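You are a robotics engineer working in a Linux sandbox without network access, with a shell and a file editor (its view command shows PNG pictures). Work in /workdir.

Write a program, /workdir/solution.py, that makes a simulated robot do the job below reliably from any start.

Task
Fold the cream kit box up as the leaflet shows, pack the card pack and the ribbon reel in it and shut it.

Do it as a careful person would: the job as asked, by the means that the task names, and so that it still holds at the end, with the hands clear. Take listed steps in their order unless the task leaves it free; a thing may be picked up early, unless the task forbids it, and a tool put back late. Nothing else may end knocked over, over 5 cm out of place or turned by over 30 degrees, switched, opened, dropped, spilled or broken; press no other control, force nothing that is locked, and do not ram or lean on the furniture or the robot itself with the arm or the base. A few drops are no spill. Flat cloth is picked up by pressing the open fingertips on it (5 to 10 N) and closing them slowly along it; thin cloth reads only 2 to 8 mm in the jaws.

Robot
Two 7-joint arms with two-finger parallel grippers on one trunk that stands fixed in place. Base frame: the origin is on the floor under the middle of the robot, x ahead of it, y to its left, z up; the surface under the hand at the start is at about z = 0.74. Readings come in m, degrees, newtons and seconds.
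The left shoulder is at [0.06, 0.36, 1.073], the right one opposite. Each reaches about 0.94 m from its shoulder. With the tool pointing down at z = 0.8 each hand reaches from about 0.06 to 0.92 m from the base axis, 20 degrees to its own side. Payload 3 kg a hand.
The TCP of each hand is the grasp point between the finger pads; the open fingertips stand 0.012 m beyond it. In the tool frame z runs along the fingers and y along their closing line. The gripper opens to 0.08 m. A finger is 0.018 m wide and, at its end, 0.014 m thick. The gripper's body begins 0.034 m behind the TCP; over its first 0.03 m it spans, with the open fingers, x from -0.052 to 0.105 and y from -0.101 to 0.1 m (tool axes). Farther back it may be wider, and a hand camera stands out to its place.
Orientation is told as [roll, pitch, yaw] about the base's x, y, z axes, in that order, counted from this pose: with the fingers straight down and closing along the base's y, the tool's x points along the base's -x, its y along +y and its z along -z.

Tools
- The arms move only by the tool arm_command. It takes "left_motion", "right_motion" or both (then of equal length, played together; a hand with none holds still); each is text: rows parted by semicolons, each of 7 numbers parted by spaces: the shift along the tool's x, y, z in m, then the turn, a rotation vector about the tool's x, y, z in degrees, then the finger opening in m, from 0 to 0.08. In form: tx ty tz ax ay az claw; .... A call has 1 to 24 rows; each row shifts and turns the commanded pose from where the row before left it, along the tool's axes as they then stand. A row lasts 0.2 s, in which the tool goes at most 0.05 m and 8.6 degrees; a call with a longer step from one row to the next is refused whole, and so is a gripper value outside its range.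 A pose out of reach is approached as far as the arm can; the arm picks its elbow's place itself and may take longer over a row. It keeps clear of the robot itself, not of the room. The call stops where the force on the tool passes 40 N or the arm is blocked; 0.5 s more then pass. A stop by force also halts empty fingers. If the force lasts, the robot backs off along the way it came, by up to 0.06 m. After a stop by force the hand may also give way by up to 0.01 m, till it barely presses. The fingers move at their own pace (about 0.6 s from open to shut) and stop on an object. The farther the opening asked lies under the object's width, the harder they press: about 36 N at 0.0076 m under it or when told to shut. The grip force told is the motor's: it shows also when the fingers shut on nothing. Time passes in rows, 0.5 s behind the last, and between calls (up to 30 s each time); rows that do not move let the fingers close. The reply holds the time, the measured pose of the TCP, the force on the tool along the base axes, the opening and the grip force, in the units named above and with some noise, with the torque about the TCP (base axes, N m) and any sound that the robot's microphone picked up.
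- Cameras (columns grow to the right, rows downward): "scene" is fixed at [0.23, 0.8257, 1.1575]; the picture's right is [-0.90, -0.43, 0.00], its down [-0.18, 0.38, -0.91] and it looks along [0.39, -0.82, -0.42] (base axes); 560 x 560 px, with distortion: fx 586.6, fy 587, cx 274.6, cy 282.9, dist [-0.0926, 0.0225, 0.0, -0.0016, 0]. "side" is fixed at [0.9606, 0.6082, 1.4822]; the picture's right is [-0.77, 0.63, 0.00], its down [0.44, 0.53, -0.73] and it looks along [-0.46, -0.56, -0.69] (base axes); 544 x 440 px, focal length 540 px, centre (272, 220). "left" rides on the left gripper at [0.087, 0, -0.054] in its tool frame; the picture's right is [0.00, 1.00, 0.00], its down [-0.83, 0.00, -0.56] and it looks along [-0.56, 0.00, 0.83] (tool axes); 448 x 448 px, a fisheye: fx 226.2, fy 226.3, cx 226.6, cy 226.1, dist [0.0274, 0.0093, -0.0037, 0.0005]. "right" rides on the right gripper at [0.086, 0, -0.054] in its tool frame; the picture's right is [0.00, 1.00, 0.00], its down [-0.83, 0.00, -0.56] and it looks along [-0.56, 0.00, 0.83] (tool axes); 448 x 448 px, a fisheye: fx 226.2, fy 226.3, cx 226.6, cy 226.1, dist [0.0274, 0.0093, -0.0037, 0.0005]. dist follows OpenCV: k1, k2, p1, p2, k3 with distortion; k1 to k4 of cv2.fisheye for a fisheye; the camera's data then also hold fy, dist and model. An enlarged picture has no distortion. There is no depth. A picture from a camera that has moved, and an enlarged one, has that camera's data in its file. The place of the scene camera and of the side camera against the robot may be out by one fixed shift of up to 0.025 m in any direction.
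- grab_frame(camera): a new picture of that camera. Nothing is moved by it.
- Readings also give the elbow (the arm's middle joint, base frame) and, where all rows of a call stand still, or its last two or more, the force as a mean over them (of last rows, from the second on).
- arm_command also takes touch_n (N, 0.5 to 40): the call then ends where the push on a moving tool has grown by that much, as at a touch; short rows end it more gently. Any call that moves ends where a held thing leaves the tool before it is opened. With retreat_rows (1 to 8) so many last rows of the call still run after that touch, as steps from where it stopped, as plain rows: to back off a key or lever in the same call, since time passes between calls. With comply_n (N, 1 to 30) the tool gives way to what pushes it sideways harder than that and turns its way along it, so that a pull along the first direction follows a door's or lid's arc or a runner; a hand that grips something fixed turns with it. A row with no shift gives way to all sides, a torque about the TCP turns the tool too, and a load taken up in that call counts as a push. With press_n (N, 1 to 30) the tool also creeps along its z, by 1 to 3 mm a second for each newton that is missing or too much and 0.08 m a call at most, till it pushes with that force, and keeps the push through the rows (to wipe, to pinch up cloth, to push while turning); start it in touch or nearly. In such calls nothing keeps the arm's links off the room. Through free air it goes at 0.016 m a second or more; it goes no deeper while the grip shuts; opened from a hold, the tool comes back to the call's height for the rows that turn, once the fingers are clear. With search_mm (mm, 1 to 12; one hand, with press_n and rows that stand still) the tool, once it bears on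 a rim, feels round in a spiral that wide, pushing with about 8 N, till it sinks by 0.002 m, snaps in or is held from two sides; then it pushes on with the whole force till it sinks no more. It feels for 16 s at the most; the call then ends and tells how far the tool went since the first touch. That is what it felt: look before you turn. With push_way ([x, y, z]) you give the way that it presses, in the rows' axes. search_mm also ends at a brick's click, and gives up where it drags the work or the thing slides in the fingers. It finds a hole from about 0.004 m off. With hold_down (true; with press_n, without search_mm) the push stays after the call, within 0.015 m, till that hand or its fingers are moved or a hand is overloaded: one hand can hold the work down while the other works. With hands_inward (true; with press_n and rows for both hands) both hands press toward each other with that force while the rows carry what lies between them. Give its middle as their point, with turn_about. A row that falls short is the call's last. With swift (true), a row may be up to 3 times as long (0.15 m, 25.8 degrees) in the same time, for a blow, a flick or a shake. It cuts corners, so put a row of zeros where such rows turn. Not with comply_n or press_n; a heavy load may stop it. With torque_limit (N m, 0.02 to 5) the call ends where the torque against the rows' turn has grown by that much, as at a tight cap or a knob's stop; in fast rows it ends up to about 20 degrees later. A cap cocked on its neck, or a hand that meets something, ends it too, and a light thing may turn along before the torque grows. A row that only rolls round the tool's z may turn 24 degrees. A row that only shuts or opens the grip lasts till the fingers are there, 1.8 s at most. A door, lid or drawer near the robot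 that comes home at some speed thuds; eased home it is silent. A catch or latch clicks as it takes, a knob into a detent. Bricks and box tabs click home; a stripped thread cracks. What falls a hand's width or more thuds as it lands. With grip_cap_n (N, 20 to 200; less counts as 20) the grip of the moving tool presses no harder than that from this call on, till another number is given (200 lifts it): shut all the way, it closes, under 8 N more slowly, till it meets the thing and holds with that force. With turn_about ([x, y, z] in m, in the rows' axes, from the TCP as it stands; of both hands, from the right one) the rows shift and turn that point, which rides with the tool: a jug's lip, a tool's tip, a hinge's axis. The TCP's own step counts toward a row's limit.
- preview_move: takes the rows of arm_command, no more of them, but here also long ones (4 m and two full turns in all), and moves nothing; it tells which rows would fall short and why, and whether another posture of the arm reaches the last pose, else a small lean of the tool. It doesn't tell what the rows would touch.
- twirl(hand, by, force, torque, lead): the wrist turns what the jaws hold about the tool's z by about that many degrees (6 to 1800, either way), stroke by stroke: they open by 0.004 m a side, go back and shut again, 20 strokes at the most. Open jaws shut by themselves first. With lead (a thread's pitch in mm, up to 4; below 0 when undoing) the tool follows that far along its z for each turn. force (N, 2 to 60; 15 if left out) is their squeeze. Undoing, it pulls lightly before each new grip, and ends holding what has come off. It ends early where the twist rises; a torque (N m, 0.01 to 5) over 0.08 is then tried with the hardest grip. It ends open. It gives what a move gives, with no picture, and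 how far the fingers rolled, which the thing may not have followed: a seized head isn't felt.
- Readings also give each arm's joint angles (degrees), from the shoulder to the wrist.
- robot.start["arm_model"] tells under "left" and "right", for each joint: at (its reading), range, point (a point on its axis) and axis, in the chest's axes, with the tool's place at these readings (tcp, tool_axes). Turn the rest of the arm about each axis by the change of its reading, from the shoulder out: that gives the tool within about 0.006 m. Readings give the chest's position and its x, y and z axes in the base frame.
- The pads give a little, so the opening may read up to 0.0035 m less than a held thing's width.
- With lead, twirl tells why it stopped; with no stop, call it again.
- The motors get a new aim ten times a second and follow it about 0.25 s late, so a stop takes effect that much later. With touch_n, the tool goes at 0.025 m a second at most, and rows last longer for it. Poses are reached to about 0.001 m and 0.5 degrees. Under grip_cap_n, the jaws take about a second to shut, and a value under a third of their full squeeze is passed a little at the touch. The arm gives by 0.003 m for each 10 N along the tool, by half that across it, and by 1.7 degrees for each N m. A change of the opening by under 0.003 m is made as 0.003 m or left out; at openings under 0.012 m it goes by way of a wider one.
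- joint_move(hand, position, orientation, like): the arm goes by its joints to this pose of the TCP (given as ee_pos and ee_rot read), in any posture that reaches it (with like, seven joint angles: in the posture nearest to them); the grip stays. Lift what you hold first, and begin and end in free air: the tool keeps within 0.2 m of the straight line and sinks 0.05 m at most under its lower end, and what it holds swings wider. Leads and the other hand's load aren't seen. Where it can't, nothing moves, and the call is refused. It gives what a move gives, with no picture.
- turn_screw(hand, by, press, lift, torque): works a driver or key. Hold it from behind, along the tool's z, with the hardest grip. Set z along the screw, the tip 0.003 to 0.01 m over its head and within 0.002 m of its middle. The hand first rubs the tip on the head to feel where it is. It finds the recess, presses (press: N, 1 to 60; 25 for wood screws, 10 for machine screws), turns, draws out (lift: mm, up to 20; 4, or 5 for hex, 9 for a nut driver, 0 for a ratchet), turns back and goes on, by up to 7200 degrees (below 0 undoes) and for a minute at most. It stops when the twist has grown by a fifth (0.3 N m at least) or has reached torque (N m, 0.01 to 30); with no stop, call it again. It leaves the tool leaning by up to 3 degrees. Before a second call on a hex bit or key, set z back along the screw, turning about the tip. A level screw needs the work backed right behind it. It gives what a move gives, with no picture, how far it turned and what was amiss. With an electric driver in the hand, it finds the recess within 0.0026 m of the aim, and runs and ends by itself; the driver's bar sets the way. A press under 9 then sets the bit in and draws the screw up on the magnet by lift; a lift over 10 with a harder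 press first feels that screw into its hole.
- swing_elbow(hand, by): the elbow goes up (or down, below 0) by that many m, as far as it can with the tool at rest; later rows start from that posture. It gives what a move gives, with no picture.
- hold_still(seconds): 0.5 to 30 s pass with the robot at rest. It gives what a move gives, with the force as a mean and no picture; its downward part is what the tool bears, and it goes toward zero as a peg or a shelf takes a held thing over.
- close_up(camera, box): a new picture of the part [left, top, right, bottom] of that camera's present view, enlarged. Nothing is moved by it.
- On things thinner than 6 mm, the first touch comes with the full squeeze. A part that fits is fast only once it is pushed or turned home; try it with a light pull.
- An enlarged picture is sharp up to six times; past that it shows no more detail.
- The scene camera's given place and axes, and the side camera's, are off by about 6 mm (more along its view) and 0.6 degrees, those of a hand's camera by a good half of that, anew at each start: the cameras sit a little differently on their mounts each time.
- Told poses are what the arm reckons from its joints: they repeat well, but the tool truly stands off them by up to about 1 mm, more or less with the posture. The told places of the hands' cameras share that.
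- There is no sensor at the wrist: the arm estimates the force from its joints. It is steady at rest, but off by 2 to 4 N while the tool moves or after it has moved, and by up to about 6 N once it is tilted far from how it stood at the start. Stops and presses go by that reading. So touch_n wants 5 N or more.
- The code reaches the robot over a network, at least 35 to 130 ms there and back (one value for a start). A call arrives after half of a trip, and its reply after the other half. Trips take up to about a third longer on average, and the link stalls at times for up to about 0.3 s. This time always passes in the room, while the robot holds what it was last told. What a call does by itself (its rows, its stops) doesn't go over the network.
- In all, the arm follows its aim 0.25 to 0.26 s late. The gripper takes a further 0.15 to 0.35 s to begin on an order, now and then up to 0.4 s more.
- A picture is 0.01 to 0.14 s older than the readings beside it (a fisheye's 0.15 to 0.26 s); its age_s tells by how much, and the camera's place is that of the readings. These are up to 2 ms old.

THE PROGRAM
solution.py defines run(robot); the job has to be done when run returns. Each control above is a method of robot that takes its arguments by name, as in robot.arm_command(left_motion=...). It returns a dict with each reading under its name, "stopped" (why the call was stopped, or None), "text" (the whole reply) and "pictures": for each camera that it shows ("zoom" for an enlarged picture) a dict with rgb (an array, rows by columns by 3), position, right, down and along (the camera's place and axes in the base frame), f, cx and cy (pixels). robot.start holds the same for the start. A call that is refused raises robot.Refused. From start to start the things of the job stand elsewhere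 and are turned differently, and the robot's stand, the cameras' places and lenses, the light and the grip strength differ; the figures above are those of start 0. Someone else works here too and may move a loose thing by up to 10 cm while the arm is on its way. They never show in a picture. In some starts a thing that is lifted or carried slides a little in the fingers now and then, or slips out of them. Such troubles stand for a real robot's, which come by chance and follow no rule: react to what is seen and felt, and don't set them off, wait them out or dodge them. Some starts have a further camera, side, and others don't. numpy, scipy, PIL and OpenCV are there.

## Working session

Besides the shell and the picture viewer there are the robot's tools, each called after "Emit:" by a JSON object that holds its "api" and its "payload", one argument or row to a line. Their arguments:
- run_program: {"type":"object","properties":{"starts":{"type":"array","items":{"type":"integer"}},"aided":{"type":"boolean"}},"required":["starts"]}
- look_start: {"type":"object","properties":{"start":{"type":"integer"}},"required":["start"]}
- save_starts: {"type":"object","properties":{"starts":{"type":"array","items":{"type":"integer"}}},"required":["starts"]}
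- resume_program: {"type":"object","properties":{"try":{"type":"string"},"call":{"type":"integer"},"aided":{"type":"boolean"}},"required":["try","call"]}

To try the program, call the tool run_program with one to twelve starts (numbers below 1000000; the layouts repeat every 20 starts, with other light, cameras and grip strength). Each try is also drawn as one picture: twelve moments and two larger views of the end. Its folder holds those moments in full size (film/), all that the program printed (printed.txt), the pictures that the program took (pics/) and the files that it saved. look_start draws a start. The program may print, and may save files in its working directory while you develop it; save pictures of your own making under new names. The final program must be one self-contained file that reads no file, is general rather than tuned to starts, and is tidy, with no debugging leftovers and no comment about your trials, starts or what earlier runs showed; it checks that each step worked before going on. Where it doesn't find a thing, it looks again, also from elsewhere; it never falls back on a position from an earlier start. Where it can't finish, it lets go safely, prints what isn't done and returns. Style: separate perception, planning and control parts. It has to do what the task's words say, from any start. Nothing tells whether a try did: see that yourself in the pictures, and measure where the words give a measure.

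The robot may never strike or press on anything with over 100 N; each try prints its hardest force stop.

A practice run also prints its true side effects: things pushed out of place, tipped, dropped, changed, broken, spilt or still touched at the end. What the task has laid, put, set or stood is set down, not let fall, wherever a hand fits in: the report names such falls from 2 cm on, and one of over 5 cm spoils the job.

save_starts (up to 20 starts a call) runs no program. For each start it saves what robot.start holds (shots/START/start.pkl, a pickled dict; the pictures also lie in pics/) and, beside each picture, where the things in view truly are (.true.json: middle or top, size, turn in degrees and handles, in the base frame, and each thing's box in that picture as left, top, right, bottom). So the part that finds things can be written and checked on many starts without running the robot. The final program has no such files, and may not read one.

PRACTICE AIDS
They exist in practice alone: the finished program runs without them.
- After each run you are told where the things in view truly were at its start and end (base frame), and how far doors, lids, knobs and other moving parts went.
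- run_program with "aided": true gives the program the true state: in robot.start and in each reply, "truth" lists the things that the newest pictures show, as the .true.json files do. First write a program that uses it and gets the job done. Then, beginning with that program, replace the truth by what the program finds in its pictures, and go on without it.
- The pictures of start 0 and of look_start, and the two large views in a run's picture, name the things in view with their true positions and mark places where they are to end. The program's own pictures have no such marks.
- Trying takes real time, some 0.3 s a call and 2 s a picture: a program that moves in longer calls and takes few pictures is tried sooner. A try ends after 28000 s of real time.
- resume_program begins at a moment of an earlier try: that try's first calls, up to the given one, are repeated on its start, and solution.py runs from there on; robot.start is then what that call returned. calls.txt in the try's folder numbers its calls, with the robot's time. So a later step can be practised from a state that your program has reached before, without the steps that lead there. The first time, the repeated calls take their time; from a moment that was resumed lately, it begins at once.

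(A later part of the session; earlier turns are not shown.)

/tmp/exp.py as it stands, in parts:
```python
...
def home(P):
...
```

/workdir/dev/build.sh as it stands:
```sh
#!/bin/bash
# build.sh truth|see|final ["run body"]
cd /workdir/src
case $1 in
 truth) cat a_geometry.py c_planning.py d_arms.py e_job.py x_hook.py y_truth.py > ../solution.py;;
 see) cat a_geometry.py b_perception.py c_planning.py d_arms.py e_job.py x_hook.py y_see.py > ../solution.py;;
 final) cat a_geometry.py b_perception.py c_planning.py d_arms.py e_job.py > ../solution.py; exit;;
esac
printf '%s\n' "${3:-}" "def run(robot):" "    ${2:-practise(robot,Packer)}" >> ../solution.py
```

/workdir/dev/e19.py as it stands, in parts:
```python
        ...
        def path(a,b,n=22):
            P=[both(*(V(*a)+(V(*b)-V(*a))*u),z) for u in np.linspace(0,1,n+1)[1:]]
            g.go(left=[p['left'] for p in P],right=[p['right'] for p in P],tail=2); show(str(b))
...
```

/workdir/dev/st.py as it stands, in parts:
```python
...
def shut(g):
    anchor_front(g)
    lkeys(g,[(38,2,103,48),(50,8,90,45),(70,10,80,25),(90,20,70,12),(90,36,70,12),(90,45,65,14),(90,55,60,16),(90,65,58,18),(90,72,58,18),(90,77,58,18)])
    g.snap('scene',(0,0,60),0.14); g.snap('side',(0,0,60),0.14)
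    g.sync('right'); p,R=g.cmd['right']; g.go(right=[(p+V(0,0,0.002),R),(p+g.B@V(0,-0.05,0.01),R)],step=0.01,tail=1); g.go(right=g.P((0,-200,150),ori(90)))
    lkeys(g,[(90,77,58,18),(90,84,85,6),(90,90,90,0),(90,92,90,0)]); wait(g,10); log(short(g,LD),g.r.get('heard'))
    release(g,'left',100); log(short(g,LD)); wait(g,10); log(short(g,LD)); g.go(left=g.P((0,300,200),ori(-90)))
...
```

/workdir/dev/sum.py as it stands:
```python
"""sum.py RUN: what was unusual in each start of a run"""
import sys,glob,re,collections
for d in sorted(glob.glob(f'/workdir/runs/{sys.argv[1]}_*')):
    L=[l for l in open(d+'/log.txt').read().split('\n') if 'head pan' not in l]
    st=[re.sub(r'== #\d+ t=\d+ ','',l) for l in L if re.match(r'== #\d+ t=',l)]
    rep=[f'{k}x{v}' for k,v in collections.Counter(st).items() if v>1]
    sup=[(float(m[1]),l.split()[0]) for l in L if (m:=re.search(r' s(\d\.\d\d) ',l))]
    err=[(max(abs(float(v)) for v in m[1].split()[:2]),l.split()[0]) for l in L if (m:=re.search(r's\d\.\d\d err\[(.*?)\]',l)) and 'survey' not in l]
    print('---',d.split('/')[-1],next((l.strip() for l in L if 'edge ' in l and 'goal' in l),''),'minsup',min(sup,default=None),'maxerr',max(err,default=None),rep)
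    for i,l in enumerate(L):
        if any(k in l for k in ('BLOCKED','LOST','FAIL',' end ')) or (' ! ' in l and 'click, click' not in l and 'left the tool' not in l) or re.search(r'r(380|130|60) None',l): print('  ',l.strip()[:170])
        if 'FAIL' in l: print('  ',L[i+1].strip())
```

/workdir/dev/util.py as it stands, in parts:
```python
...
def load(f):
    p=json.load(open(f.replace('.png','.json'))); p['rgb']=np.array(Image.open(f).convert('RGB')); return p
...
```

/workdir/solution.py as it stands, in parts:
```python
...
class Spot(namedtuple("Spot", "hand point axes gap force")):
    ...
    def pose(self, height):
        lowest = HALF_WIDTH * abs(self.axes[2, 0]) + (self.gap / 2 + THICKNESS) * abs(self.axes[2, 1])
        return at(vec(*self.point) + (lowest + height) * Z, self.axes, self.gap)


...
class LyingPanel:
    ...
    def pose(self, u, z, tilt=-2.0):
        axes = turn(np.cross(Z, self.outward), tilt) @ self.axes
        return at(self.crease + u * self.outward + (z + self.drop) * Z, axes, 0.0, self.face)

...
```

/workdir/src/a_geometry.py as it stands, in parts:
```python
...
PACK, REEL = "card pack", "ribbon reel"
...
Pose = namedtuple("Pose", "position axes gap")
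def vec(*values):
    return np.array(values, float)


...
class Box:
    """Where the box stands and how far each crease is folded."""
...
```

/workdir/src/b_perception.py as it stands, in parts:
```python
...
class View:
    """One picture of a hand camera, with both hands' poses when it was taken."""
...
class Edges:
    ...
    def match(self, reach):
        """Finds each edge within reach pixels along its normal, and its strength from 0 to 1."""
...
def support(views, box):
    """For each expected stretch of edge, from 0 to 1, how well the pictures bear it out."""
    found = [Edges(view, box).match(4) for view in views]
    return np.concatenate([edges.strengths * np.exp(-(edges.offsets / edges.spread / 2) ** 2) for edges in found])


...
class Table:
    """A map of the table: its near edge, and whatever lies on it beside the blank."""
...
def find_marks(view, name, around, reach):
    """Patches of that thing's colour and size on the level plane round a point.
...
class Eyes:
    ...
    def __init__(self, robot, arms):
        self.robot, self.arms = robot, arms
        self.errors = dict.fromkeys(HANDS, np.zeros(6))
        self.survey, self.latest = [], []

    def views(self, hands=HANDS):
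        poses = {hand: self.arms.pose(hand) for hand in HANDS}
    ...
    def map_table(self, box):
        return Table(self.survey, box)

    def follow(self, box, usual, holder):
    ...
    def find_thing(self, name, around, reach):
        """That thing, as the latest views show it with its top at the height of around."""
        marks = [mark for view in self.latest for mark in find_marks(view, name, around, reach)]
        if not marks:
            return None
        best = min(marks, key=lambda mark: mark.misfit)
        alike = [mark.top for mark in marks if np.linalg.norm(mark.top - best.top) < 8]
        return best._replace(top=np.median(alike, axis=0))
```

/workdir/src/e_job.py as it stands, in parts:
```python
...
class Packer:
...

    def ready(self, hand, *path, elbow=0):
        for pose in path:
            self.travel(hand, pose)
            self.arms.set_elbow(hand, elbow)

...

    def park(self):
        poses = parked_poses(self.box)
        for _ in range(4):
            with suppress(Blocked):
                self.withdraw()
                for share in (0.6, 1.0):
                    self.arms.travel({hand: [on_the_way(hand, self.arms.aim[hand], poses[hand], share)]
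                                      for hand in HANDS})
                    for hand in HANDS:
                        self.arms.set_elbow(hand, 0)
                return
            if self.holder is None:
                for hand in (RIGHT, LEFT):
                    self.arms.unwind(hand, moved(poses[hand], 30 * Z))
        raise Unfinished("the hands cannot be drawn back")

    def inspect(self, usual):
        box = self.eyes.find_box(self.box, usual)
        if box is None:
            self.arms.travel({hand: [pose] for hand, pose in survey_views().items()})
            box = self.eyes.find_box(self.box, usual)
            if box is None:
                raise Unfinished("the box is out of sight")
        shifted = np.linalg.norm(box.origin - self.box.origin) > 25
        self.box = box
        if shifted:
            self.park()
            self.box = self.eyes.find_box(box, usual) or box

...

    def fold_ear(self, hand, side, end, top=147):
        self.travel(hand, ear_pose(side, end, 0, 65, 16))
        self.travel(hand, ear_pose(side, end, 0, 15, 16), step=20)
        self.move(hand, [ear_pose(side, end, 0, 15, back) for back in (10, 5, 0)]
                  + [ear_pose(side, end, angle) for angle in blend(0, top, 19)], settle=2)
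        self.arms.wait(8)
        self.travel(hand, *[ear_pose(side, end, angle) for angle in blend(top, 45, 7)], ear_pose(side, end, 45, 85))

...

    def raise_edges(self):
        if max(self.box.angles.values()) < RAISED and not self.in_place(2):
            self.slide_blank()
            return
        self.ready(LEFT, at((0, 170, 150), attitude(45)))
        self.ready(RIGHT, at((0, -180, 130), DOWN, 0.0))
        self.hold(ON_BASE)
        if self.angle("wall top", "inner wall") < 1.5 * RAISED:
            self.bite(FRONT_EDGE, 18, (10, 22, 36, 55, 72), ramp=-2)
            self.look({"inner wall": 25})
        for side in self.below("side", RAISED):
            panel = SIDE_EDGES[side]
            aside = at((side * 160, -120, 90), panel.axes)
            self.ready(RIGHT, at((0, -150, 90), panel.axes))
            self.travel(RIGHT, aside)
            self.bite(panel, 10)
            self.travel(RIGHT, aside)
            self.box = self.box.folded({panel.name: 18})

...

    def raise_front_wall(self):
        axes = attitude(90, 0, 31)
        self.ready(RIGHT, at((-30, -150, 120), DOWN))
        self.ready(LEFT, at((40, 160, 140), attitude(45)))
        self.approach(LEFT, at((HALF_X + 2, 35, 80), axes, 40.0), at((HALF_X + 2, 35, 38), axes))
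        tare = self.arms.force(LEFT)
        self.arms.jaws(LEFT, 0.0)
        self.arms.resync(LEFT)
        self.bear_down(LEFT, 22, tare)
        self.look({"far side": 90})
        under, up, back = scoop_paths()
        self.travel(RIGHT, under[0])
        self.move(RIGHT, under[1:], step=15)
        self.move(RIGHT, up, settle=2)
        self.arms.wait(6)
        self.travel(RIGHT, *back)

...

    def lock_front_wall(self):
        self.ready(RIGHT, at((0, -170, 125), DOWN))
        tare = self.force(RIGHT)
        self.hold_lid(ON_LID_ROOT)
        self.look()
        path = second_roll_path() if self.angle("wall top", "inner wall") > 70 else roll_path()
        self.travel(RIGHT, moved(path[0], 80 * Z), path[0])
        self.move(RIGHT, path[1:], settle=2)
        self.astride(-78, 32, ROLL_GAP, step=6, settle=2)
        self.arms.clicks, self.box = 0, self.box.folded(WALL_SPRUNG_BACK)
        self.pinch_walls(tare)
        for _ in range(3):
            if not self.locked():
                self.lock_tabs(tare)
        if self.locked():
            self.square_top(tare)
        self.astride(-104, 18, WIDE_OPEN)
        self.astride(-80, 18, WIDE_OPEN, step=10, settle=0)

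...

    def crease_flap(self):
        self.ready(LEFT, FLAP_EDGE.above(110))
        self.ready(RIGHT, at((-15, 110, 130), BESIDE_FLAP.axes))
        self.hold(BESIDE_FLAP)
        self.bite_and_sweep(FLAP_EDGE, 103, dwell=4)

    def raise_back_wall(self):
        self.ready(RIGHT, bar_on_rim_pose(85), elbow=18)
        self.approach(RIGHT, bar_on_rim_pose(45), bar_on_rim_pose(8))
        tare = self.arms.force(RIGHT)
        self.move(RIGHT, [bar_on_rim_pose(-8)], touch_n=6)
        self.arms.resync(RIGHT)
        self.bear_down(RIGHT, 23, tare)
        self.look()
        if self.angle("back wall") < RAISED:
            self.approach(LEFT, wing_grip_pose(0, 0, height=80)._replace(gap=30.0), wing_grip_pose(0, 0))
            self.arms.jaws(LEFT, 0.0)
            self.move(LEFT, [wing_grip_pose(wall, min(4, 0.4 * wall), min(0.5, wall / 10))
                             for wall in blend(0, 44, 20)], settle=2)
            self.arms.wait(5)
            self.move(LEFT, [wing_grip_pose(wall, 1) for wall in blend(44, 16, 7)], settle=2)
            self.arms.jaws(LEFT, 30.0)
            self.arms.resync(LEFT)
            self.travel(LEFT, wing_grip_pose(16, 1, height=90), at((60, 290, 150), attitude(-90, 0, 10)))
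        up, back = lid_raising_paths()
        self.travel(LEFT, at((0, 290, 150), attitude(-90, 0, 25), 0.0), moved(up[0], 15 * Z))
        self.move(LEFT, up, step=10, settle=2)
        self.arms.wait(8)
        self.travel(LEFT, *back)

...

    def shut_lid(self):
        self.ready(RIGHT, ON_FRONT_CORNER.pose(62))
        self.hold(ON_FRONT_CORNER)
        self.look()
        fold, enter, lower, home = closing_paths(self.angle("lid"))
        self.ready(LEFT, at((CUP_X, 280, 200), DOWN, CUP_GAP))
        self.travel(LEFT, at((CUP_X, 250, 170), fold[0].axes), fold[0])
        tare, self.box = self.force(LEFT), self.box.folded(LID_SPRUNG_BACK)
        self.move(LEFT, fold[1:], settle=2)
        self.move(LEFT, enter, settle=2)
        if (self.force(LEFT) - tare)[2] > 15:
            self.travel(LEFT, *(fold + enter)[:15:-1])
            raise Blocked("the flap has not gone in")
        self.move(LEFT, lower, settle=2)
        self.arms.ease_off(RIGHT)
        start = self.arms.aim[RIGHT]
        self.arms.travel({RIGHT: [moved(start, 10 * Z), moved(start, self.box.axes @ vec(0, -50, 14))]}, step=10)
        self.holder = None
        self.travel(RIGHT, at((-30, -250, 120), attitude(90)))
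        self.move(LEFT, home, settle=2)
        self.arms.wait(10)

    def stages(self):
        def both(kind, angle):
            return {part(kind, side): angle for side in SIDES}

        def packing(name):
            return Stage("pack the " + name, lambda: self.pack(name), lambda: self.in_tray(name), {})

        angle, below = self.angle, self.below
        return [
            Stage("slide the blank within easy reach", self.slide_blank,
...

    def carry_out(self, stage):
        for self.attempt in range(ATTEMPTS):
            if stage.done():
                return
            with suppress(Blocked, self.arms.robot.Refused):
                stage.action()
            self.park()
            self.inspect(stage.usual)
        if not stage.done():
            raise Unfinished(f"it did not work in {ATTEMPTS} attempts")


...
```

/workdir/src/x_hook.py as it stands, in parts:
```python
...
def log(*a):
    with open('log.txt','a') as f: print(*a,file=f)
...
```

Emit:
{"api": "run_program", "payload": {
  "starts": [29,32,38,41],
  "aided": true
}}

```text
start 29: the program ran to its end; ended at 1057 s after 511 calls; force stops 0; side effects: none; picture: runs/107_start29/film.png
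truly, at the start (base frame, m): cream kit box middle [0.632, 0.092, 0.741], turned -21.0 degrees; card pack middle [0.678, -0.216, 0.756], turned 104.0 degrees; cream kit box inside top [0.633, 0.093, 0.743], turned -21.0 degrees; ribbon reel middle [0.55, -0.24, 0.756], turned 101.0 degrees; cream kit box left back ear middle [0.56, 0.218, 0.741], turned to 0.0 degrees (shut 90.0, open 0.0); cream kit box left lid wing middle [0.603, 0.3, 0.741], turned to 0.0 degrees (shut 90.0, open 0.0); cream kit box back wall middle [0.666, 0.179, 0.741], turned to -0.0 degrees (shut 90.0, open 0.0); cream kit box lid middle [0.697, 0.261, 0.741], turned to -0.0 degrees (shut 90.0, open 0.0); cream kit box left side middle [0.526, 0.132, 0.741], turned to -0.0 degrees (shut 90.0, open 0.0); goods board middle [0.609, -0.229, 0.744], turned 101.0 degrees; cream kit box lid flap middle [0.727, 0.339, 0.741], turned to 0.0 degrees (shut 90.0, open 0.0); cream kit box right lid wing middle [0.793, 0.227, 0.741], turned to 0.0 degrees (shut 90.0, open 0.0); cream kit box right back ear middle [0.771, 0.138, 0.741], turned to 0.0 degrees (shut 90.0, open 0.0); cream kit box left front ear middle [0.494, 0.046, 0.741], turned to -0.0 degrees (shut 90.0, open 0.0); cream kit box front wall middle [0.599, 0.004, 0.741], turned to -0.0 degrees (shut 90.0, open 0.0); cream kit box right side middle [0.738, 0.051, 0.741], turned to -0.0 degrees (shut 90.0, open 0.0)
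truly, at the end (base frame, m): cream kit box middle [0.547, 0.091, 0.741], turned 1.0 degrees; card pack middle [0.571, 0.095, 0.751], turned -178.0 degrees; cream kit box inside top [0.547, 0.093, 0.743], turned 1.0 degrees; ribbon reel middle [0.504, 0.093, 0.751], turned 102.0 degrees; cream kit box wall top middle [0.549, 0.028, 0.795], turned to 85.7 degrees (shut 90.0, open 0.0); cream kit box front wall middle [0.549, 0.024, 0.768], turned to 89.5 degrees (shut 90.0, open 0.0); cream kit box inner wall middle [0.549, 0.031, 0.769], turned to 93.5 degrees (shut 90.0, open 0.0); cream kit box lid flap middle [0.548, 0.035, 0.768], turned to 87.3 degrees (shut 90.0, open 0.0); cream kit box left front ear middle [0.491, 0.026, 0.768], turned to 89.6 degrees (shut 90.0, open 0.0); cream kit box right front ear middle [0.606, 0.029, 0.768], turned to 89.6 degrees (shut 90.0, open 0.0); cream kit box lid middle [0.547, 0.097, 0.792], turned to 92.7 degrees (shut 90.0, open 0.0); cream kit box left lid wing middle [0.464, 0.093, 0.773], turned to 88.1 degrees (shut 90.0, open 0.0); cream kit box right lid wing middle [0.63, 0.096, 0.773], turned to 88.7 degrees (shut 90.0, open 0.0); cream kit box left side middle [0.46, 0.089, 0.768], turned to 89.5 degrees (shut 90.0, open 0.0); cream kit box right side middle [0.634, 0.093, 0.768], turned to 89.5 degrees (shut 90.0, open 0.0); cream kit box back wall middle [0.546, 0.158, 0.768], turned to 89.2 degrees (shut 90.0, open 0.0)
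truly, parts that move: cream kit box left back ear turns from 90 (shut) to 0 (open) degrees: 0 at the start, -23.2 to 147 on the way, 89.6 at the end; cream kit box left lid wing turns from 90 (shut) to 0 (open) degrees: 0 at the start, 0 to 148.1 on the way, 88.1 at the end; cream kit box back wall turns from 90 (shut) to 0 (open) degrees: -0 at the start, -3 to 89.3 on the way, 89.2 at the end; cream kit box lid turns from 90 (shut) to 0 (open) degrees: -0 at the start, -1 to 92.7 on the way, 92.7 at the end; cream kit box left side turns from 90 (shut) to 0 (open) degrees: -0 at the start, -0 to 146.2 on the way, 89.5 at the end; cream kit box lid flap turns from 90 (shut) to 0 (open) degrees: 0 at the start, 0 to 106 on the way, 87.3 at the end; cream kit box right lid wing turns from 90 (shut) to 0 (open) degrees: 0 at the start, 0 to 149 on the way, 88.7 at the end; cream kit box right back ear turns from 90 (shut) to 0 (open) degrees: 0 at the start, -13.9 to 144.5 on the way, 89.6 at the end

start 32: the program ran to its end; ended at 1029 s after 515 calls; force stops 0; side effects: none; picture: runs/107_start32/film.png
truly, at the start (base frame, m): cream kit box middle [0.569, 0.107, 0.741], turned -6.0 degrees; card pack middle [0.606, -0.199, 0.756], turned -84.0 degrees; cream kit box inside top [0.569, 0.109, 0.743], turned -6.0 degrees; ribbon reel middle [0.736, -0.192, 0.756], turned -87.0 degrees; goods board middle [0.676, -0.195, 0.744], turned -87.0 degrees; cream kit box right back ear middle [0.691, 0.187, 0.741], turned to 0.0 degrees (shut 90.0, open 0.0); cream kit box right lid wing middle [0.69, 0.279, 0.741], turned to 0.0 degrees (shut 90.0, open 0.0); cream kit box back wall middle [0.579, 0.2, 0.741], turned to -0.0 degrees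 (shut 90.0, open 0.0); cream kit box lid middle [0.589, 0.287, 0.741], turned to -0.0 degrees (shut 90.0, open 0.0); cream kit box right side middle [0.682, 0.095, 0.741], turned to -0.0 degrees (shut 90.0, open 0.0); leaflet middle [0.906, 0.127, 0.873], turned -94.0 degrees; cream kit box lid flap middle [0.597, 0.37, 0.741], turned to 0.0 degrees (shut 90.0, open 0.0); cream kit box inner wall middle [0.553, -0.045, 0.741], turned to -0.0 degrees (shut 90.0, open 0.0); cream kit box left lid wing middle [0.488, 0.301, 0.741], turned to 0.0 degrees (shut 90.0, open 0.0); cream kit box left back ear middle [0.467, 0.211, 0.741], turned to 0.0 degrees (shut 90.0, open 0.0); cream kit box wall top middle [0.556, -0.016, 0.741], turned to -0.0 degrees (shut 90.0, open 0.0)
truly, at the end (base frame, m): cream kit box middle [0.492, 0.092, 0.741], turned -1.0 degrees; card pack middle [0.516, 0.096, 0.751], turned 0.0 degrees; cream kit box inside top [0.492, 0.094, 0.743], turned -1.0 degrees; ribbon reel middle [0.449, 0.097, 0.751], turned -87.0 degrees; cream kit box wall top middle [0.492, 0.029, 0.795], turned to 86.2 degrees (shut 90.0, open 0.0); cream kit box front wall middle [0.491, 0.026, 0.768], turned to 89.5 degrees (shut 90.0, open 0.0); cream kit box inner wall middle [0.492, 0.033, 0.769], turned to 93.0 degrees (shut 90.0, open 0.0); cream kit box lid flap middle [0.492, 0.037, 0.769], turned to 86.0 degrees (shut 90.0, open 0.0); cream kit box left front ear middle [0.434, 0.03, 0.768], turned to 89.6 degrees (shut 90.0, open 0.0); cream kit box right front ear middle [0.549, 0.028, 0.768], turned to 89.6 degrees (shut 90.0, open 0.0); cream kit box lid middle [0.492, 0.1, 0.793], turned to 93.8 degrees (shut 90.0, open 0.0); cream kit box left lid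 wing middle [0.41, 0.098, 0.773], turned to 88.2 degrees (shut 90.0, open 0.0); cream kit box right lid wing middle [0.575, 0.096, 0.773], turned to 88.0 degrees (shut 90.0, open 0.0); cream kit box left side middle [0.406, 0.094, 0.768], turned to 89.5 degrees (shut 90.0, open 0.0); cream kit box right side middle [0.579, 0.091, 0.768], turned to 89.5 degrees (shut 90.0, open 0.0); cream kit box back wall middle [0.493, 0.16, 0.768], turned to 87.7 degrees (shut 90.0, open 0.0)
truly, parts that move: cream kit box right back ear turns from 90 (shut) to 0 (open) degrees: 0 at the start, -19.1 to 143.4 on the way, 89.5 at the end; cream kit box right lid wing turns from 90 (shut) to 0 (open) degrees: 0 at the start, 0 to 146.8 on the way, 88 at the end; cream kit box back wall turns from 90 (shut) to 0 (open) degrees: -0 at the start, -3.5 to 89.1 on the way, 87.7 at the end; cream kit box lid turns from 90 (shut) to 0 (open) degrees: -0 at the start, -1.5 to 93.8 on the way, 93.8 at the end; cream kit box right side turns from 90 (shut) to 0 (open) degrees: -0 at the start, -0 to 144.7 on the way, 89.5 at the end; cream kit box lid flap turns from 90 (shut) to 0 (open) degrees: 0 at the start, 0 to 107 on the way, 86 at the end; cream kit box inner wall turns from 90 (shut) to 0 (open) degrees: -0 at the start, -0 to 129.3 on the way, 93 at the end; cream kit box left lid wing turns from 90 (shut) to 0 (open) degrees: 0 at the start, 0 to 148.3 on the way, 88.2 at the end

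start 38: the program ran to its end; ended at 1041 s after 517 calls; force stops 0; side effects: none; picture: runs/107_start38/film.png
truly, at the start (base frame, m): cream kit box middle [0.567, 0.097, 0.741], turned -27.0 degrees; card pack middle [0.659, -0.216, 0.756], turned 98.0 degrees; cream kit box inside top [0.568, 0.099, 0.743], turned -27.0 degrees; ribbon reel middle [0.529, -0.227, 0.756], turned 95.0 degrees; cream kit box left back ear middle [0.509, 0.231, 0.741], turned to 0.0 degrees (shut 90.0, open 0.0); cream kit box left side middle [0.466, 0.149, 0.741], turned to -0.0 degrees (shut 90.0, open 0.0); cream kit box left lid wing middle [0.562, 0.307, 0.741], turned to 0.0 degrees (shut 90.0, open 0.0); cream kit box back wall middle [0.61, 0.18, 0.741], turned to -0.0 degrees (shut 90.0, open 0.0); cream kit box lid middle [0.65, 0.258, 0.741], turned to -0.0 degrees (shut 90.0, open 0.0); cream kit box left front ear middle [0.424, 0.067, 0.741], turned to -0.0 degrees (shut 90.0, open 0.0); goods board middle [0.589, -0.222, 0.744], turned 95.0 degrees; cream kit box front wall middle [0.524, 0.014, 0.741], turned to -0.0 degrees (shut 90.0, open 0.0); cream kit box lid flap middle [0.689, 0.332, 0.741], turned to 0.0 degrees (shut 90.0, open 0.0); cream kit box wall top middle [0.51, -0.012, 0.741], turned to -0.0 degrees (shut 90.0, open 0.0); cream kit box right back ear middle [0.71, 0.127, 0.741], turned to 0.0 degrees (shut 90.0, open 0.0); cream kit box right side middle [0.667, 0.045, 0.741], turned to -0.0 degrees (shut 90.0, open 0.0)
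truly, at the end (base frame, m): cream kit box middle [0.496, 0.089, 0.741], turned 1.0 degrees; card pack middle [0.521, 0.092, 0.751], turned -179.0 degrees; cream kit box inside top [0.496, 0.091, 0.743], turned 1.0 degrees; ribbon reel middle [0.451, 0.092, 0.751], turned 95.0 degrees; cream kit box wall top middle [0.497, 0.026, 0.795], turned to 86.0 degrees (shut 90.0, open 0.0); cream kit box front wall middle [0.497, 0.023, 0.768], turned to 89.5 degrees (shut 90.0, open 0.0); cream kit box inner wall middle [0.497, 0.03, 0.769], turned to 93.2 degrees (shut 90.0, open 0.0); cream kit box lid flap middle [0.496, 0.033, 0.77], turned to 88.8 degrees (shut 90.0, open 0.0); cream kit box left front ear middle [0.439, 0.025, 0.768], turned to 89.6 degrees (shut 90.0, open 0.0); cream kit box right front ear middle [0.554, 0.027, 0.768], turned to 89.6 degrees (shut 90.0, open 0.0); cream kit box lid middle [0.496, 0.095, 0.793], turned to 91.4 degrees (shut 90.0, open 0.0); cream kit box left lid wing middle [0.413, 0.091, 0.773], turned to 88.0 degrees (shut 90.0, open 0.0); cream kit box right lid wing middle [0.579, 0.093, 0.773], turned to 88.0 degrees (shut 90.0, open 0.0); cream kit box left side middle [0.409, 0.089, 0.768], turned to 89.4 degrees (shut 90.0, open 0.0); cream kit box right side middle [0.583, 0.09, 0.768], turned to 89.4 degrees (shut 90.0, open 0.0); cream kit box back wall middle [0.495, 0.156, 0.768], turned to 89.9 degrees (shut 90.0, open 0.0)
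truly, parts that move: cream kit box left back ear turns from 90 (shut) to 0 (open) degrees: 0 at the start, -25.5 to 143.6 on the way, 89.6 at the end; cream kit box left side turns from 90 (shut) to 0 (open) degrees: -0 at the start, -0 to 147.1 on the way, 89.4 at the end; cream kit box left lid wing turns from 90 (shut) to 0 (open) degrees: 0 at the start, 0 to 147.8 on the way, 88 at the end; cream kit box back wall turns from 90 (shut) to 0 (open) degrees: -0 at the start, -3.1 to 89.9 on the way, 89.9 at the end; cream kit box lid turns from 90 (shut) to 0 (open) degrees: -0 at the start, -1.6 to 91.4 on the way, 91.4 at the end; cream kit box left front ear turns from 90 (shut) to 0 (open) degrees: -0 at the start, -25.2 to 144.3 on the way, 89.6 at the end; cream kit box front wall turns from 90 (shut) to 0 (open) degrees: -0 at the start, -0.2 to 90.5 on the way, 89.5 at the end; cream kit box lid flap turns from 90 (shut) to 0 (open) degrees: 0 at the start, 0 to 109.7 on the way, 88.8 at the end

start 41: the program ran to its end; ended at 1027 s after 513 calls; force stops 0; side effects: none; picture: runs/107_start41/film.png
truly, at the start (base frame, m): cream kit box middle [0.539, 0.065, 0.741], turned -14.0 degrees; card pack middle [0.54, -0.22, 0.756], turned -98.0 degrees; cream kit box inside top [0.539, 0.067, 0.743], turned -14.0 degrees; ribbon reel middle [0.668, -0.245, 0.756], turned -101.0 degrees; cream kit box lid middle [0.582, 0.241, 0.741], turned to -0.0 degrees (shut 90.0, open 0.0); cream kit box back wall middle [0.561, 0.156, 0.741], turned to -0.0 degrees (shut 90.0, open 0.0); cream kit box right lid wing middle [0.682, 0.22, 0.741], turned to 0.0 degrees (shut 90.0, open 0.0); cream kit box right back ear middle [0.671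, 0.128, 0.741], turned to 0.0 degrees (shut 90.0, open 0.0); cream kit box left lid wing middle [0.484, 0.269, 0.741], turned to 0.0 degrees (shut 90.0, open 0.0); cream kit box lid flap middle [0.602, 0.322, 0.741], turned to 0.0 degrees (shut 90.0, open 0.0); cream kit box left back ear middle [0.451, 0.182, 0.741], turned to 0.0 degrees (shut 90.0, open 0.0); goods board middle [0.609, -0.233, 0.744], turned -101.0 degrees; leaflet middle [0.818, 0.127, 0.873], turned -95.0 degrees; cream kit box right side middle [0.649, 0.038, 0.741], turned to -0.0 degrees (shut 90.0, open 0.0); cream kit box left side middle [0.429, 0.092, 0.741], turned to -0.0 degrees (shut 90.0, open 0.0); cream kit box front wall middle [0.516, -0.025, 0.741], turned to -0.0 degrees (shut 90.0, open 0.0)
truly, at the end (base frame, m): cream kit box middle [0.494, 0.084, 0.741], turned -1.0 degrees; card pack middle [0.517, 0.086, 0.751], turned -2.0 degrees; cream kit box inside top [0.494, 0.086, 0.743], turned -1.0 degrees; ribbon reel middle [0.451, 0.088, 0.751], turned -102.0 degrees; cream kit box wall top middle [0.492, 0.02, 0.795], turned to 86.3 degrees (shut 90.0, open 0.0); cream kit box front wall middle [0.492, 0.017, 0.768], turned to 89.5 degrees (shut 90.0, open 0.0); cream kit box inner wall middle [0.492, 0.024, 0.769], turned to 92.9 degrees (shut 90.0, open 0.0); cream kit box lid flap middle [0.493, 0.029, 0.77], turned to 86.2 degrees (shut 90.0, open 0.0); cream kit box left front ear middle [0.435, 0.022, 0.768], turned to 89.6 degrees (shut 90.0, open 0.0); cream kit box right front ear middle [0.55, 0.019, 0.768], turned to 89.6 degrees (shut 90.0, open 0.0); cream kit box lid middle [0.494, 0.091, 0.793], turned to 93.6 degrees (shut 90.0, open 0.0); cream kit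 box left lid wing middle [0.412, 0.09, 0.773], turned to 88.5 degrees (shut 90.0, open 0.0); cream kit box right lid wing middle [0.577, 0.086, 0.773], turned to 88.0 degrees (shut 90.0, open 0.0); cream kit box left side middle [0.407, 0.086, 0.768], turned to 89.5 degrees (shut 90.0, open 0.0); cream kit box right side middle [0.581, 0.082, 0.768], turned to 89.5 degrees (shut 90.0, open 0.0); cream kit box back wall middle [0.496, 0.152, 0.768], turned to 87.7 degrees (shut 90.0, open 0.0)
truly, parts that move: cream kit box lid turns from 90 (shut) to 0 (open) degrees: -0 at the start, -1.5 to 93.6 on the way, 93.6 at the end; cream kit box back wall turns from 90 (shut) to 0 (open) degrees: -0 at the start, -3.6 to 89.3 on the way, 87.7 at the end; cream kit box right lid wing turns from 90 (shut) to 0 (open) degrees: 0 at the start, 0 to 146.1 on the way, 88 at the end; cream kit box right back ear turns from 90 (shut) to 0 (open) degrees: 0 at the start, -17.3 to 143.8 on the way, 89.5 at the end; cream kit box left lid wing turns from 90 (shut) to 0 (open) degrees: 0 at the start, 0 to 148.8 on the way, 88.5 at the end; cream kit box lid flap turns from 90 (shut) to 0 (open) degrees: 0 at the start, 0 to 108.7 on the way, 86.2 at the end; cream kit box left back ear turns from 90 (shut) to 0 (open) degrees: 0 at the start, -24 to 145.6 on the way, 89.6 at the end; cream kit box right side turns from 90 (shut) to 0 (open) degrees: -0 at the start, -0 to 144 on the way, 89.5 at the end
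```

```bash
cd /workdir && python3 dev/sum.py 107
```

```text
--- 107_start29 edge 425.0 goal [535.  90.   0.] minsup (0.6, '#234') maxerr (3.3, '#319') []
   #442 card r130 None None
   == #511 end (547.4,91.2,1.2) FW=90 WT=86 IW=94 BW=89 L=93 F=87 ns=90 nfe=90 nbe=90 nw=88 fs=90 ffe=90 fbe=90 fw=89
--- 107_start32 edge 377.0 goal [485.  90.   0.] minsup (0.49, '#350') maxerr (2.5, '#323') []
   == #515 end (492.2,92.3,-0.9) FW=90 WT=86 IW=93 BW=88 L=94 F=86 ns=90 nfe=90 nbe=90 nw=88 fs=90 ffe=90 fbe=90 fw=88
--- 107_start38 edge 377.0 goal [485.  90.   0.] minsup (0.64, '#366') maxerr (2.5, '#130') []
   == #517 end (495.8,89.4,0.7) FW=90 WT=86 IW=93 BW=90 L=91 F=89 ns=89 nfe=90 nbe=90 nw=88 fs=89 ffe=90 fbe=90 fw=88
--- 107_start41 edge 326.0 goal [485.  90.   0.] minsup (0.56, '#347') maxerr (2.4, '#320') []
   #466 ribb r380 None None
   == #513 end (493.9,84.0,-1.4) FW=90 WT=86 IW=93 BW=88 L=94 F=86 ns=90 nfe=90 nbe=90 nw=88 fs=90 ffe=90 fbe=90 fw=88
```

```bash
cd /workdir && ls dev; ls runs/107_start32/pics | head -5; sed -n '/pack the card/,/pack the ribbon/p' runs/107_start29/log.txt | cut -c1-140; grep -l "def load" dev/*.py
```

```text
__pycache__
build.sh
bw.py
clear.py
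data.py
dry.py
dry2.py
dry3.py
drys.sh
e1.py
e10.py
e11.py
e12.py
e13.py
e14.py
e15.py
e16.py
e17.py
e18.py
e19.py
e2.py
e3.py
e4.py
e5.py
e6.py
e7.py
e8.py
e9.py
e_job_v1.txt
exp.sh
fam.py
full.py
ikfit.py
ikreal.py
last.sh
lib.py
lk.py
lockrec.py
m.png
m2.png
m_left.png
m_right.png
m_scene.png
mk.sh
model.py
mont.py
opt.py
prim.py
pv.py
rec.py
res.py
scan.py
st.py
sum.py
swopt.py
tight.py
top.py
tr.py
tr2.py
truth.py
util.py
000_left.json
000_left.png
000_right.json
000_right.png
000_scene.json
== #438 t=912 pack the card pack
  #440 card r380 [371.3  70.4 764. ] yaw42 m0.17 err[-306.7  286.4    0. ] 28 tilt0
  #442 card r130 None None
  #444 card r380 [ 677.6 -215.2  764. ] yaw14 m0.04 err[-0.4  0.8  0. ] 0 tilt0
  #447 card r130 [ 678.4 -215.6  764. ] yaw13 m0.02 err[0.4 0.4 0. ] -1 tilt0
  #453 card r60 [572.6 -47.7 790.7] yaw92 m0.10 err[-1.4 -0.7 -0.3] -0 tilt0
  #463 PARK (544.2,93.4,2.3)  s0.82 err[-0.5 -0.1  0.3]  
  #463 card r70 [565.5  97.9 759. ] yaw94 m0.03 err[-2.5 -0.1  0. ] 1 tilt0
== #463 t=954 pack the ribbon reel
dev/util.py
```

```bash
cd /workdir && cat dev/util.py | head -60
```

```text
from lib import *
def load(f):
    p=json.load(open(f.replace('.png','.json'))); p['rgb']=np.array(Image.open(f).convert('RGB')); return p
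def rect(pic,c,yaw,xr,yr,z,res):
    X,Y=np.meshgrid(np.arange(xr[0],xr[1],res),np.arange(yr[0],yr[1],res),indexing='ij')
    P=np.stack([X,Y,np.full_like(X,z,dtype=float)],-1)/1000@rz(yaw).T+c
    u=project(pic,P).astype(np.float32)
    return cv2.remap(pic['rgb'],u[...,0],u[...,1],cv2.INTER_CUBIC)
```

```bash
cd /workdir && cat > dev/looks.py <<'E'
"""helpers: rebuild the views of logged looks"""
import json,glob,os,sys,numpy as np
from PIL import Image
src=''.join(open(f'/workdir/src/{n}.py').read() for n in ('a_geometry','b_perception','c_planning'))
exec(src)
np.set_printoptions(precision=1,suppress=True,linewidth=200)
def pic(d,hand,i):
    fs=sorted(glob.glob(f'{d}/pics/*_{hand}.png'))
    fs=[f for f in fs if not os.path.basename(f).startswith('000_')]
    f=fs[i-1]; p=json.load(open(f[:-4]+'.json')); p['rgb']=np.array(Image.open(f).convert('RGB')); p['file']=f; return p
def views_of(d,r):
    poses={h:Pose(vec(*v[0]),np.array(v[1]),v[2]) for h,v in r['hands'].items()}
    return [View(h,pic(d,h,i),poses,vec(*r['errors'][h])) for h,i in r['idx'].items()]
def looks(d): return [json.loads(l) for l in open(d+'/looks.jsonl')]
E
ls runs/107_start32/pics | wc -l; ls runs/107_start32/pics | sed -n '6,16p' | tr '\n' ' '; python3 - <<'E'
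import json
L=[json.loads(l) for l in open('/workdir/runs/107_start32/looks.jsonl')]
print([(r['n'],r['idx']) for r in L[:4]],L[-1]['idx'])
E
ls runs/107_start32/pics/*_right.png | wc -l;  ls runs/107_start32/pics/*_left.png | wc -l; df -h /workdir | tail -1
```

```text
170
000_scene.png 000_side.json 000_side.png 002_left.json 002_left.png 003_right.json 003_right.png 006_left.json 006_left.png 007_right.json 007_right.png [(3, {'left': 1, 'right': 1}), (6, {'left': 2, 'right': 2}), (9, {'left': 3, 'right': 3}), (17, {'left': 4, 'right': 4})] {'left': 37, 'right': 44}
45
38
/dev/vda        252G  3.5G   78G   5% /
```

```bash
cd /workdir && cat > /tmp/f.py <<'E'
import sys; sys.path.insert(0,'/workdir/dev')
from looks import *
n=0; miss=0
for d in sorted(glob.glob('/workdir/runs/*')):
    if int(d.split('/')[-1][:3])<80 or not os.path.exists(d+'/looks.jsonl'): continue
    try: L=looks(d)
    except Exception: continue
    for r in L:
        if r['tag']!='thing' or r['name'][2]!=380: continue
        try: V=views_of(d,r)
        except Exception as e: continue
        for name in (PACK,REEL):
            t=r['things'].get(name); n+=1
            M=list(find_marks(V[0],name,vec(*r['name'][1]),380))
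            bad=[m for m in M if not t or np.linalg.norm(m.top[:2]-vec(*t['centre'][:2])*1000)>25]
            good=[m for m in M if not any(m is b for b in bad)]
            if bad: print(d.split('/')[-1],r['n'],name[:4],'hand',np.round(r['hands']['right'][0]),'bad',[(np.round(m.top[:2]).tolist(),round(m.misfit,2)) for m in bad][:2],'good',good and round(min(m.misfit for m in good),2))
print(n)
E
time python3 /tmp/f.py | cut -c1-170
```

```text
104_start31 459 card hand [ 490. -130.  966.] bad [([238.0, 102.0], np.float64(0.26))] good 0.07
107_start29 440 card hand [ 490. -129.  965.] bad [([408.0, -187.0], np.float64(0.24)), ([371.0, 70.0], np.float64(0.17))] good []
107_start29 465 card hand [ 490. -130.  964.] bad [([407.0, -187.0], np.float64(0.18))] good []
160
real	0m39.483s
user	0m50.999s
sys	0m4.337s
```

```bash
cd /workdir && cat > /tmp/g.py <<'E'
import sys,re; sys.path.insert(0,'/workdir/dev')
from looks import *
out=[]
for d in sorted(glob.glob('/workdir/runs/*')):
    if int(d.split('/')[-1][:3]) not in (97,103,104,107): continue
    st=[(int(m[1]),m[2]) for l in open(d+'/log.txt') if (m:=re.match(r'== #(\d+) t=\d+ (.*)',l))]
    for r in looks(d):
        if r['tag'] not in ('look','PARK') or not r['found']: continue
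        V=views_of(d,r); box=Box(*r['found'])
        vals=[support([v],box) for v in V]
        w=np.concatenate([np.full(len(o),0.16 if r['tag']=='look' and v.hand==r['holder'] else 1.0) for o,v in zip(vals,V)])
        out.append((np.average(np.concatenate(vals),weights=w),d.split('/')[-1],r['n'],r['tag'],[s for n,s in st if n<r['n']][-1:],[(len(o),round(o.mean(),2) if len(o) else None) for o in vals],r['holder'],np.round(box.place-vec(*r['box']),1)))
out.sort(key=lambda o:o[0])
for tag in ('look','PARK'):
    for o in [o for o in out if o[3]==tag][:9 if tag=='look' else 5]: print(f'{o[0]:.2f}',*o[1:])
print(len(out))
E
time python3 /tmp/g.py | sed 's/np.float64//g' | cut -c1-190
```

```text
0.62 107_start32 421 look ['raise the back wall'] [(248, (0.62)), (0, None)] right [-1.5  1.2 -0.5]
0.64 103_start25 233 look ['roll the front wall in and lock its tabs'] [(105, (0.58)), (141, (0.65))] left [ 1.4 -0.1  0.4]
0.65 103_start23 267 look ['roll the front wall in and lock its tabs'] [(111, (0.39)), (126, (0.69))] left [ 1.5 -0.5  0.3]
0.66 103_start24 284 look ['roll the front wall in and lock its tabs'] [(116, (0.66)), (130, (0.66))] left [ 0.4 -0.7  0.3]
0.67 097_start18 245 look ['roll the front wall in and lock its tabs'] [(122, (0.4)), (138, (0.71))] left [-0.9  0.3  0.1]
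0.67 107_start29 234 look ['roll the front wall in and lock its tabs'] [(113, (0.48)), (150, (0.7))] left [-0.6 -1.1  0.5]
0.68 103_start26 238 look ['roll the front wall in and lock its tabs'] [(114, (0.65)), (142, (0.68))] left [0.8 0.5 0. ]
0.68 103_start20 253 look ['roll the front wall in and lock its tabs'] [(85, (0.65)), (139, (0.68))] left [-1.1  1.6 -0. ]
0.68 104_start31 240 look ['roll the front wall in and lock its tabs'] [(107, (0.65)), (135, (0.69))] left [ 0.7 -0.5  0.2]
0.72 097_start12 522 PARK ['raise the back wall'] [(124, (0.72)), (229, (0.72))] right [-2.2  0.7  0.2]
0.72 097_start12 583 PARK ['pack the ribbon reel'] [(128, (0.71)), (229, (0.73))] right [-2.6  0.6  0.2]
0.72 104_start31 434 PARK ['raise the back wall'] [(84, (0.8)), (232, (0.69))] right [ 0.1 -0.2  0.2]
0.73 103_start20 493 PARK ['pack the ribbon reel'] [(133, (0.55)), (242, (0.82))] right [-1.2  1.3 -0.1]
0.73 103_start20 451 PARK ['raise the back wall'] [(133, (0.56)), (235, (0.83))] right [-1.9  2.2 -0.1]
841
real	0m21.016s
user	0m18.440s
sys	0m0.494s
```

```bash
cd /workdir && python3 - <<'E'
p='src/b_perception.py'; s=open(p).read()
s=s.replace('''        self.survey, self.latest = [], []
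''','''        self.survey, self.latest = [], []
        self.near_edge = 0.0
''')
s=s.replace('''        return Table(self.survey, box)
''','''        table = Table(self.survey, box)
        self.near_edge = table.near_edge
        return table
''')
s=s.replace('''        """That thing, as the latest views show it with its top at the height of around."""
        marks = [mark for view in self.latest for mark in find_marks(view, name, around, reach)]
''','''        """That thing, as the latest views show it over the table, with its top at the height of around."""
        marks = [mark for view in self.latest for mark in find_marks(view, name, around, reach)
                 if mark.top[0] > self.near_edge]
''')
open(p,'w').write(s)
E
ls pics | head; find runs -name '*zoom*.png' | head -5
```

```text
runs/047_start16/pics/323_zoom.png
runs/047_start16/pics/324_zoom.png
runs/008_start16/pics/022_zoom.png
runs/008_start16/pics/015_zoom.png
runs/013_start16/pics/023_zoom.png
```

```bash
cd /workdir && find runs -name '*zoom*.png' | sort | head -20; ls /tmp/*.png | head -40 | tr '\n' ' '
```

```text
runs/002_start2/pics/001_zoom.png
runs/002_start2/pics/002_zoom.png
runs/002_start2/pics/003_zoom.png
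runs/002_start2/pics/004_zoom.png
runs/002_start2/pics/005_zoom.png
runs/002_start2/pics/007_zoom.png
runs/002_start2/pics/008_zoom.png
runs/003_start16/pics/003_zoom.png
runs/003_start16/pics/006_zoom.png
runs/003_start16/pics/010_zoom.png
runs/003_start16/pics/012_zoom.png
runs/003_start16/pics/013_zoom.png
runs/003_start16/pics/014_zoom.png
runs/003_start16/pics/017_zoom.png
runs/003_start16/pics/018_zoom.png
runs/003_start16/pics/019_zoom.png
runs/004_start16/pics/013_zoom.png
runs/004_start16/pics/018_zoom.png
runs/004_start16/pics/023_zoom.png
runs/004_start16/pics/052_zoom.png
/tmp/a.png /tmp/m.png /tmp/o.png /tmp/top.png /tmp/v.png 
```

```bash
cd /workdir && python3 - <<'E'
from PIL import Image
fs=[f'runs/002_start2/pics/00{i}_zoom.png' for i in (1,2,3,4)]
im=[Image.open(f).convert('RGB') for f in fs]; print([i.size for i in im])
W=Image.new('RGB',(1200,1200))
for k,i in enumerate(im):
    i.thumbnail((600,600)); W.paste(i,(600*(k%2),600*(k//2)))
W.save('/tmp/leaf.png')
E
```

```text
[(560, 560), (560, 560), (560, 560), (560, 560)]
```

View /tmp/leaf.png

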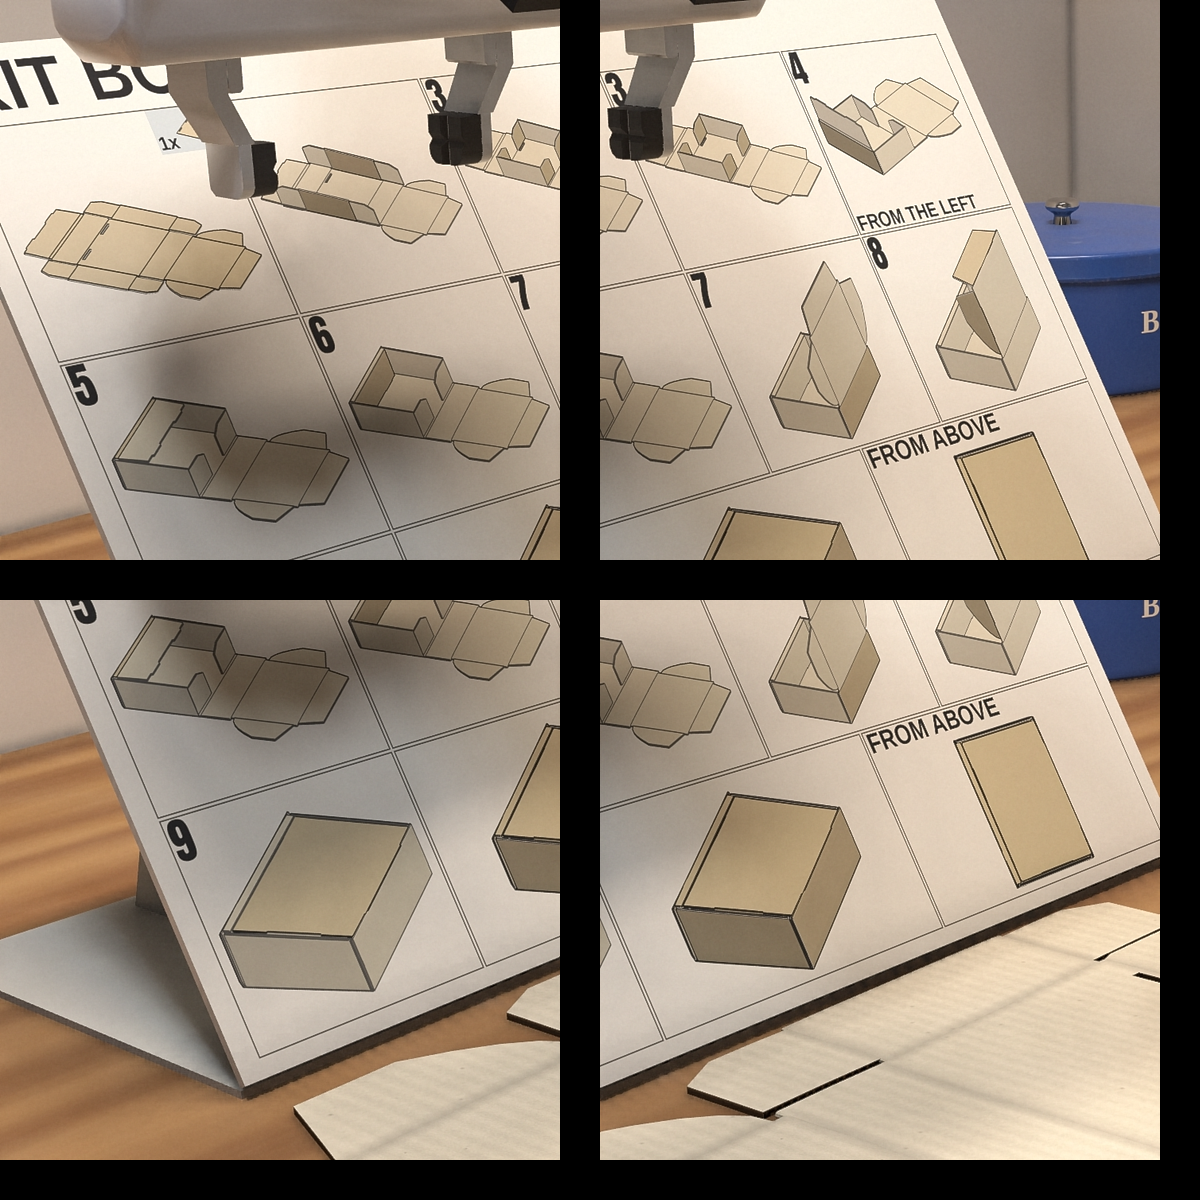

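```bash
cd /workdir && python3 - <<'E'
p='src/e_job.py'; s=open(p).read()
docs={
'    def ready(self, hand, *path, elbow=0):\n':'Travels through free air and puts the elbow in its place at each pose.',
'    def park(self):\n':'Draws both hands back to where their cameras see the whole box.',
'    def inspect(self, usual):\n':'Finds the box and its creases afresh; looks from farther off if it is not seen.',
'    def fold_ear(self, hand, side, end, top=147):\n':'Swings an ear in past its place and lets the crease set.',
'    def raise_edges(self):\n':'Lifts the edges of the walls off the table, so that a finger can get under them.',
'    def raise_front_wall(self):\n':'One hand holds the far side down while a finger of the other scoops the front wall up.',
'    def lock_front_wall(self):\n':'Rolls the inner wall over the front ears and pushes its tabs into their slots.',
'    def crease_flap(self):\n':'Creases the flap while the lid still lies flat; it is folded under when the lid is shut.',
'    def raise_back_wall(self):\n':'Lifts the lid by its far wing, then pushes the back wall upright from behind.',
'    def shut_lid(self):\n':'One hand holds the tray while the other tucks the flap in and presses the lid home.',
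'    def stages(self):\n':'The job in its order: what each stage does, its check, and the crease angles to look for after it.',
'    def carry_out(self, stage):\n':'Repeats a stage until its check is met.',
}
for k,v in docs.items():
    assert s.count(k)==1,k
    s=s.replace(k,k+f'        """{v}"""\n')
open(p,'w').write(s)
E
dev/build.sh final; awk 'length>120{print FILENAME": "FNR}' solution.py; python3 -c "import solution; print('ok')"; tail -22 solution.py; cp solution.py dev/final_v1.py
```

```text
ok
            with suppress(Blocked, self.arms.robot.Refused):
                stage.action()
            self.park()
            self.inspect(stage.usual)
        if not stage.done():
            raise Unfinished(f"it did not work in {ATTEMPTS} attempts")


def run(robot):
    packer = Packer(robot)
    stages = packer.stages()
    try:
        packer.survey()
        packer.park()
        packer.inspect({})
        while stages:
            packer.carry_out(stages[0])
            stages.pop(0)
    except (Unfinished, Blocked, robot.Refused) as trouble:
        with suppress(Blocked, robot.Refused):
            packer.withdraw()
        print(f"Not done: {'; '.join(stage.what for stage in stages)}. Reason: {trouble}.")
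```

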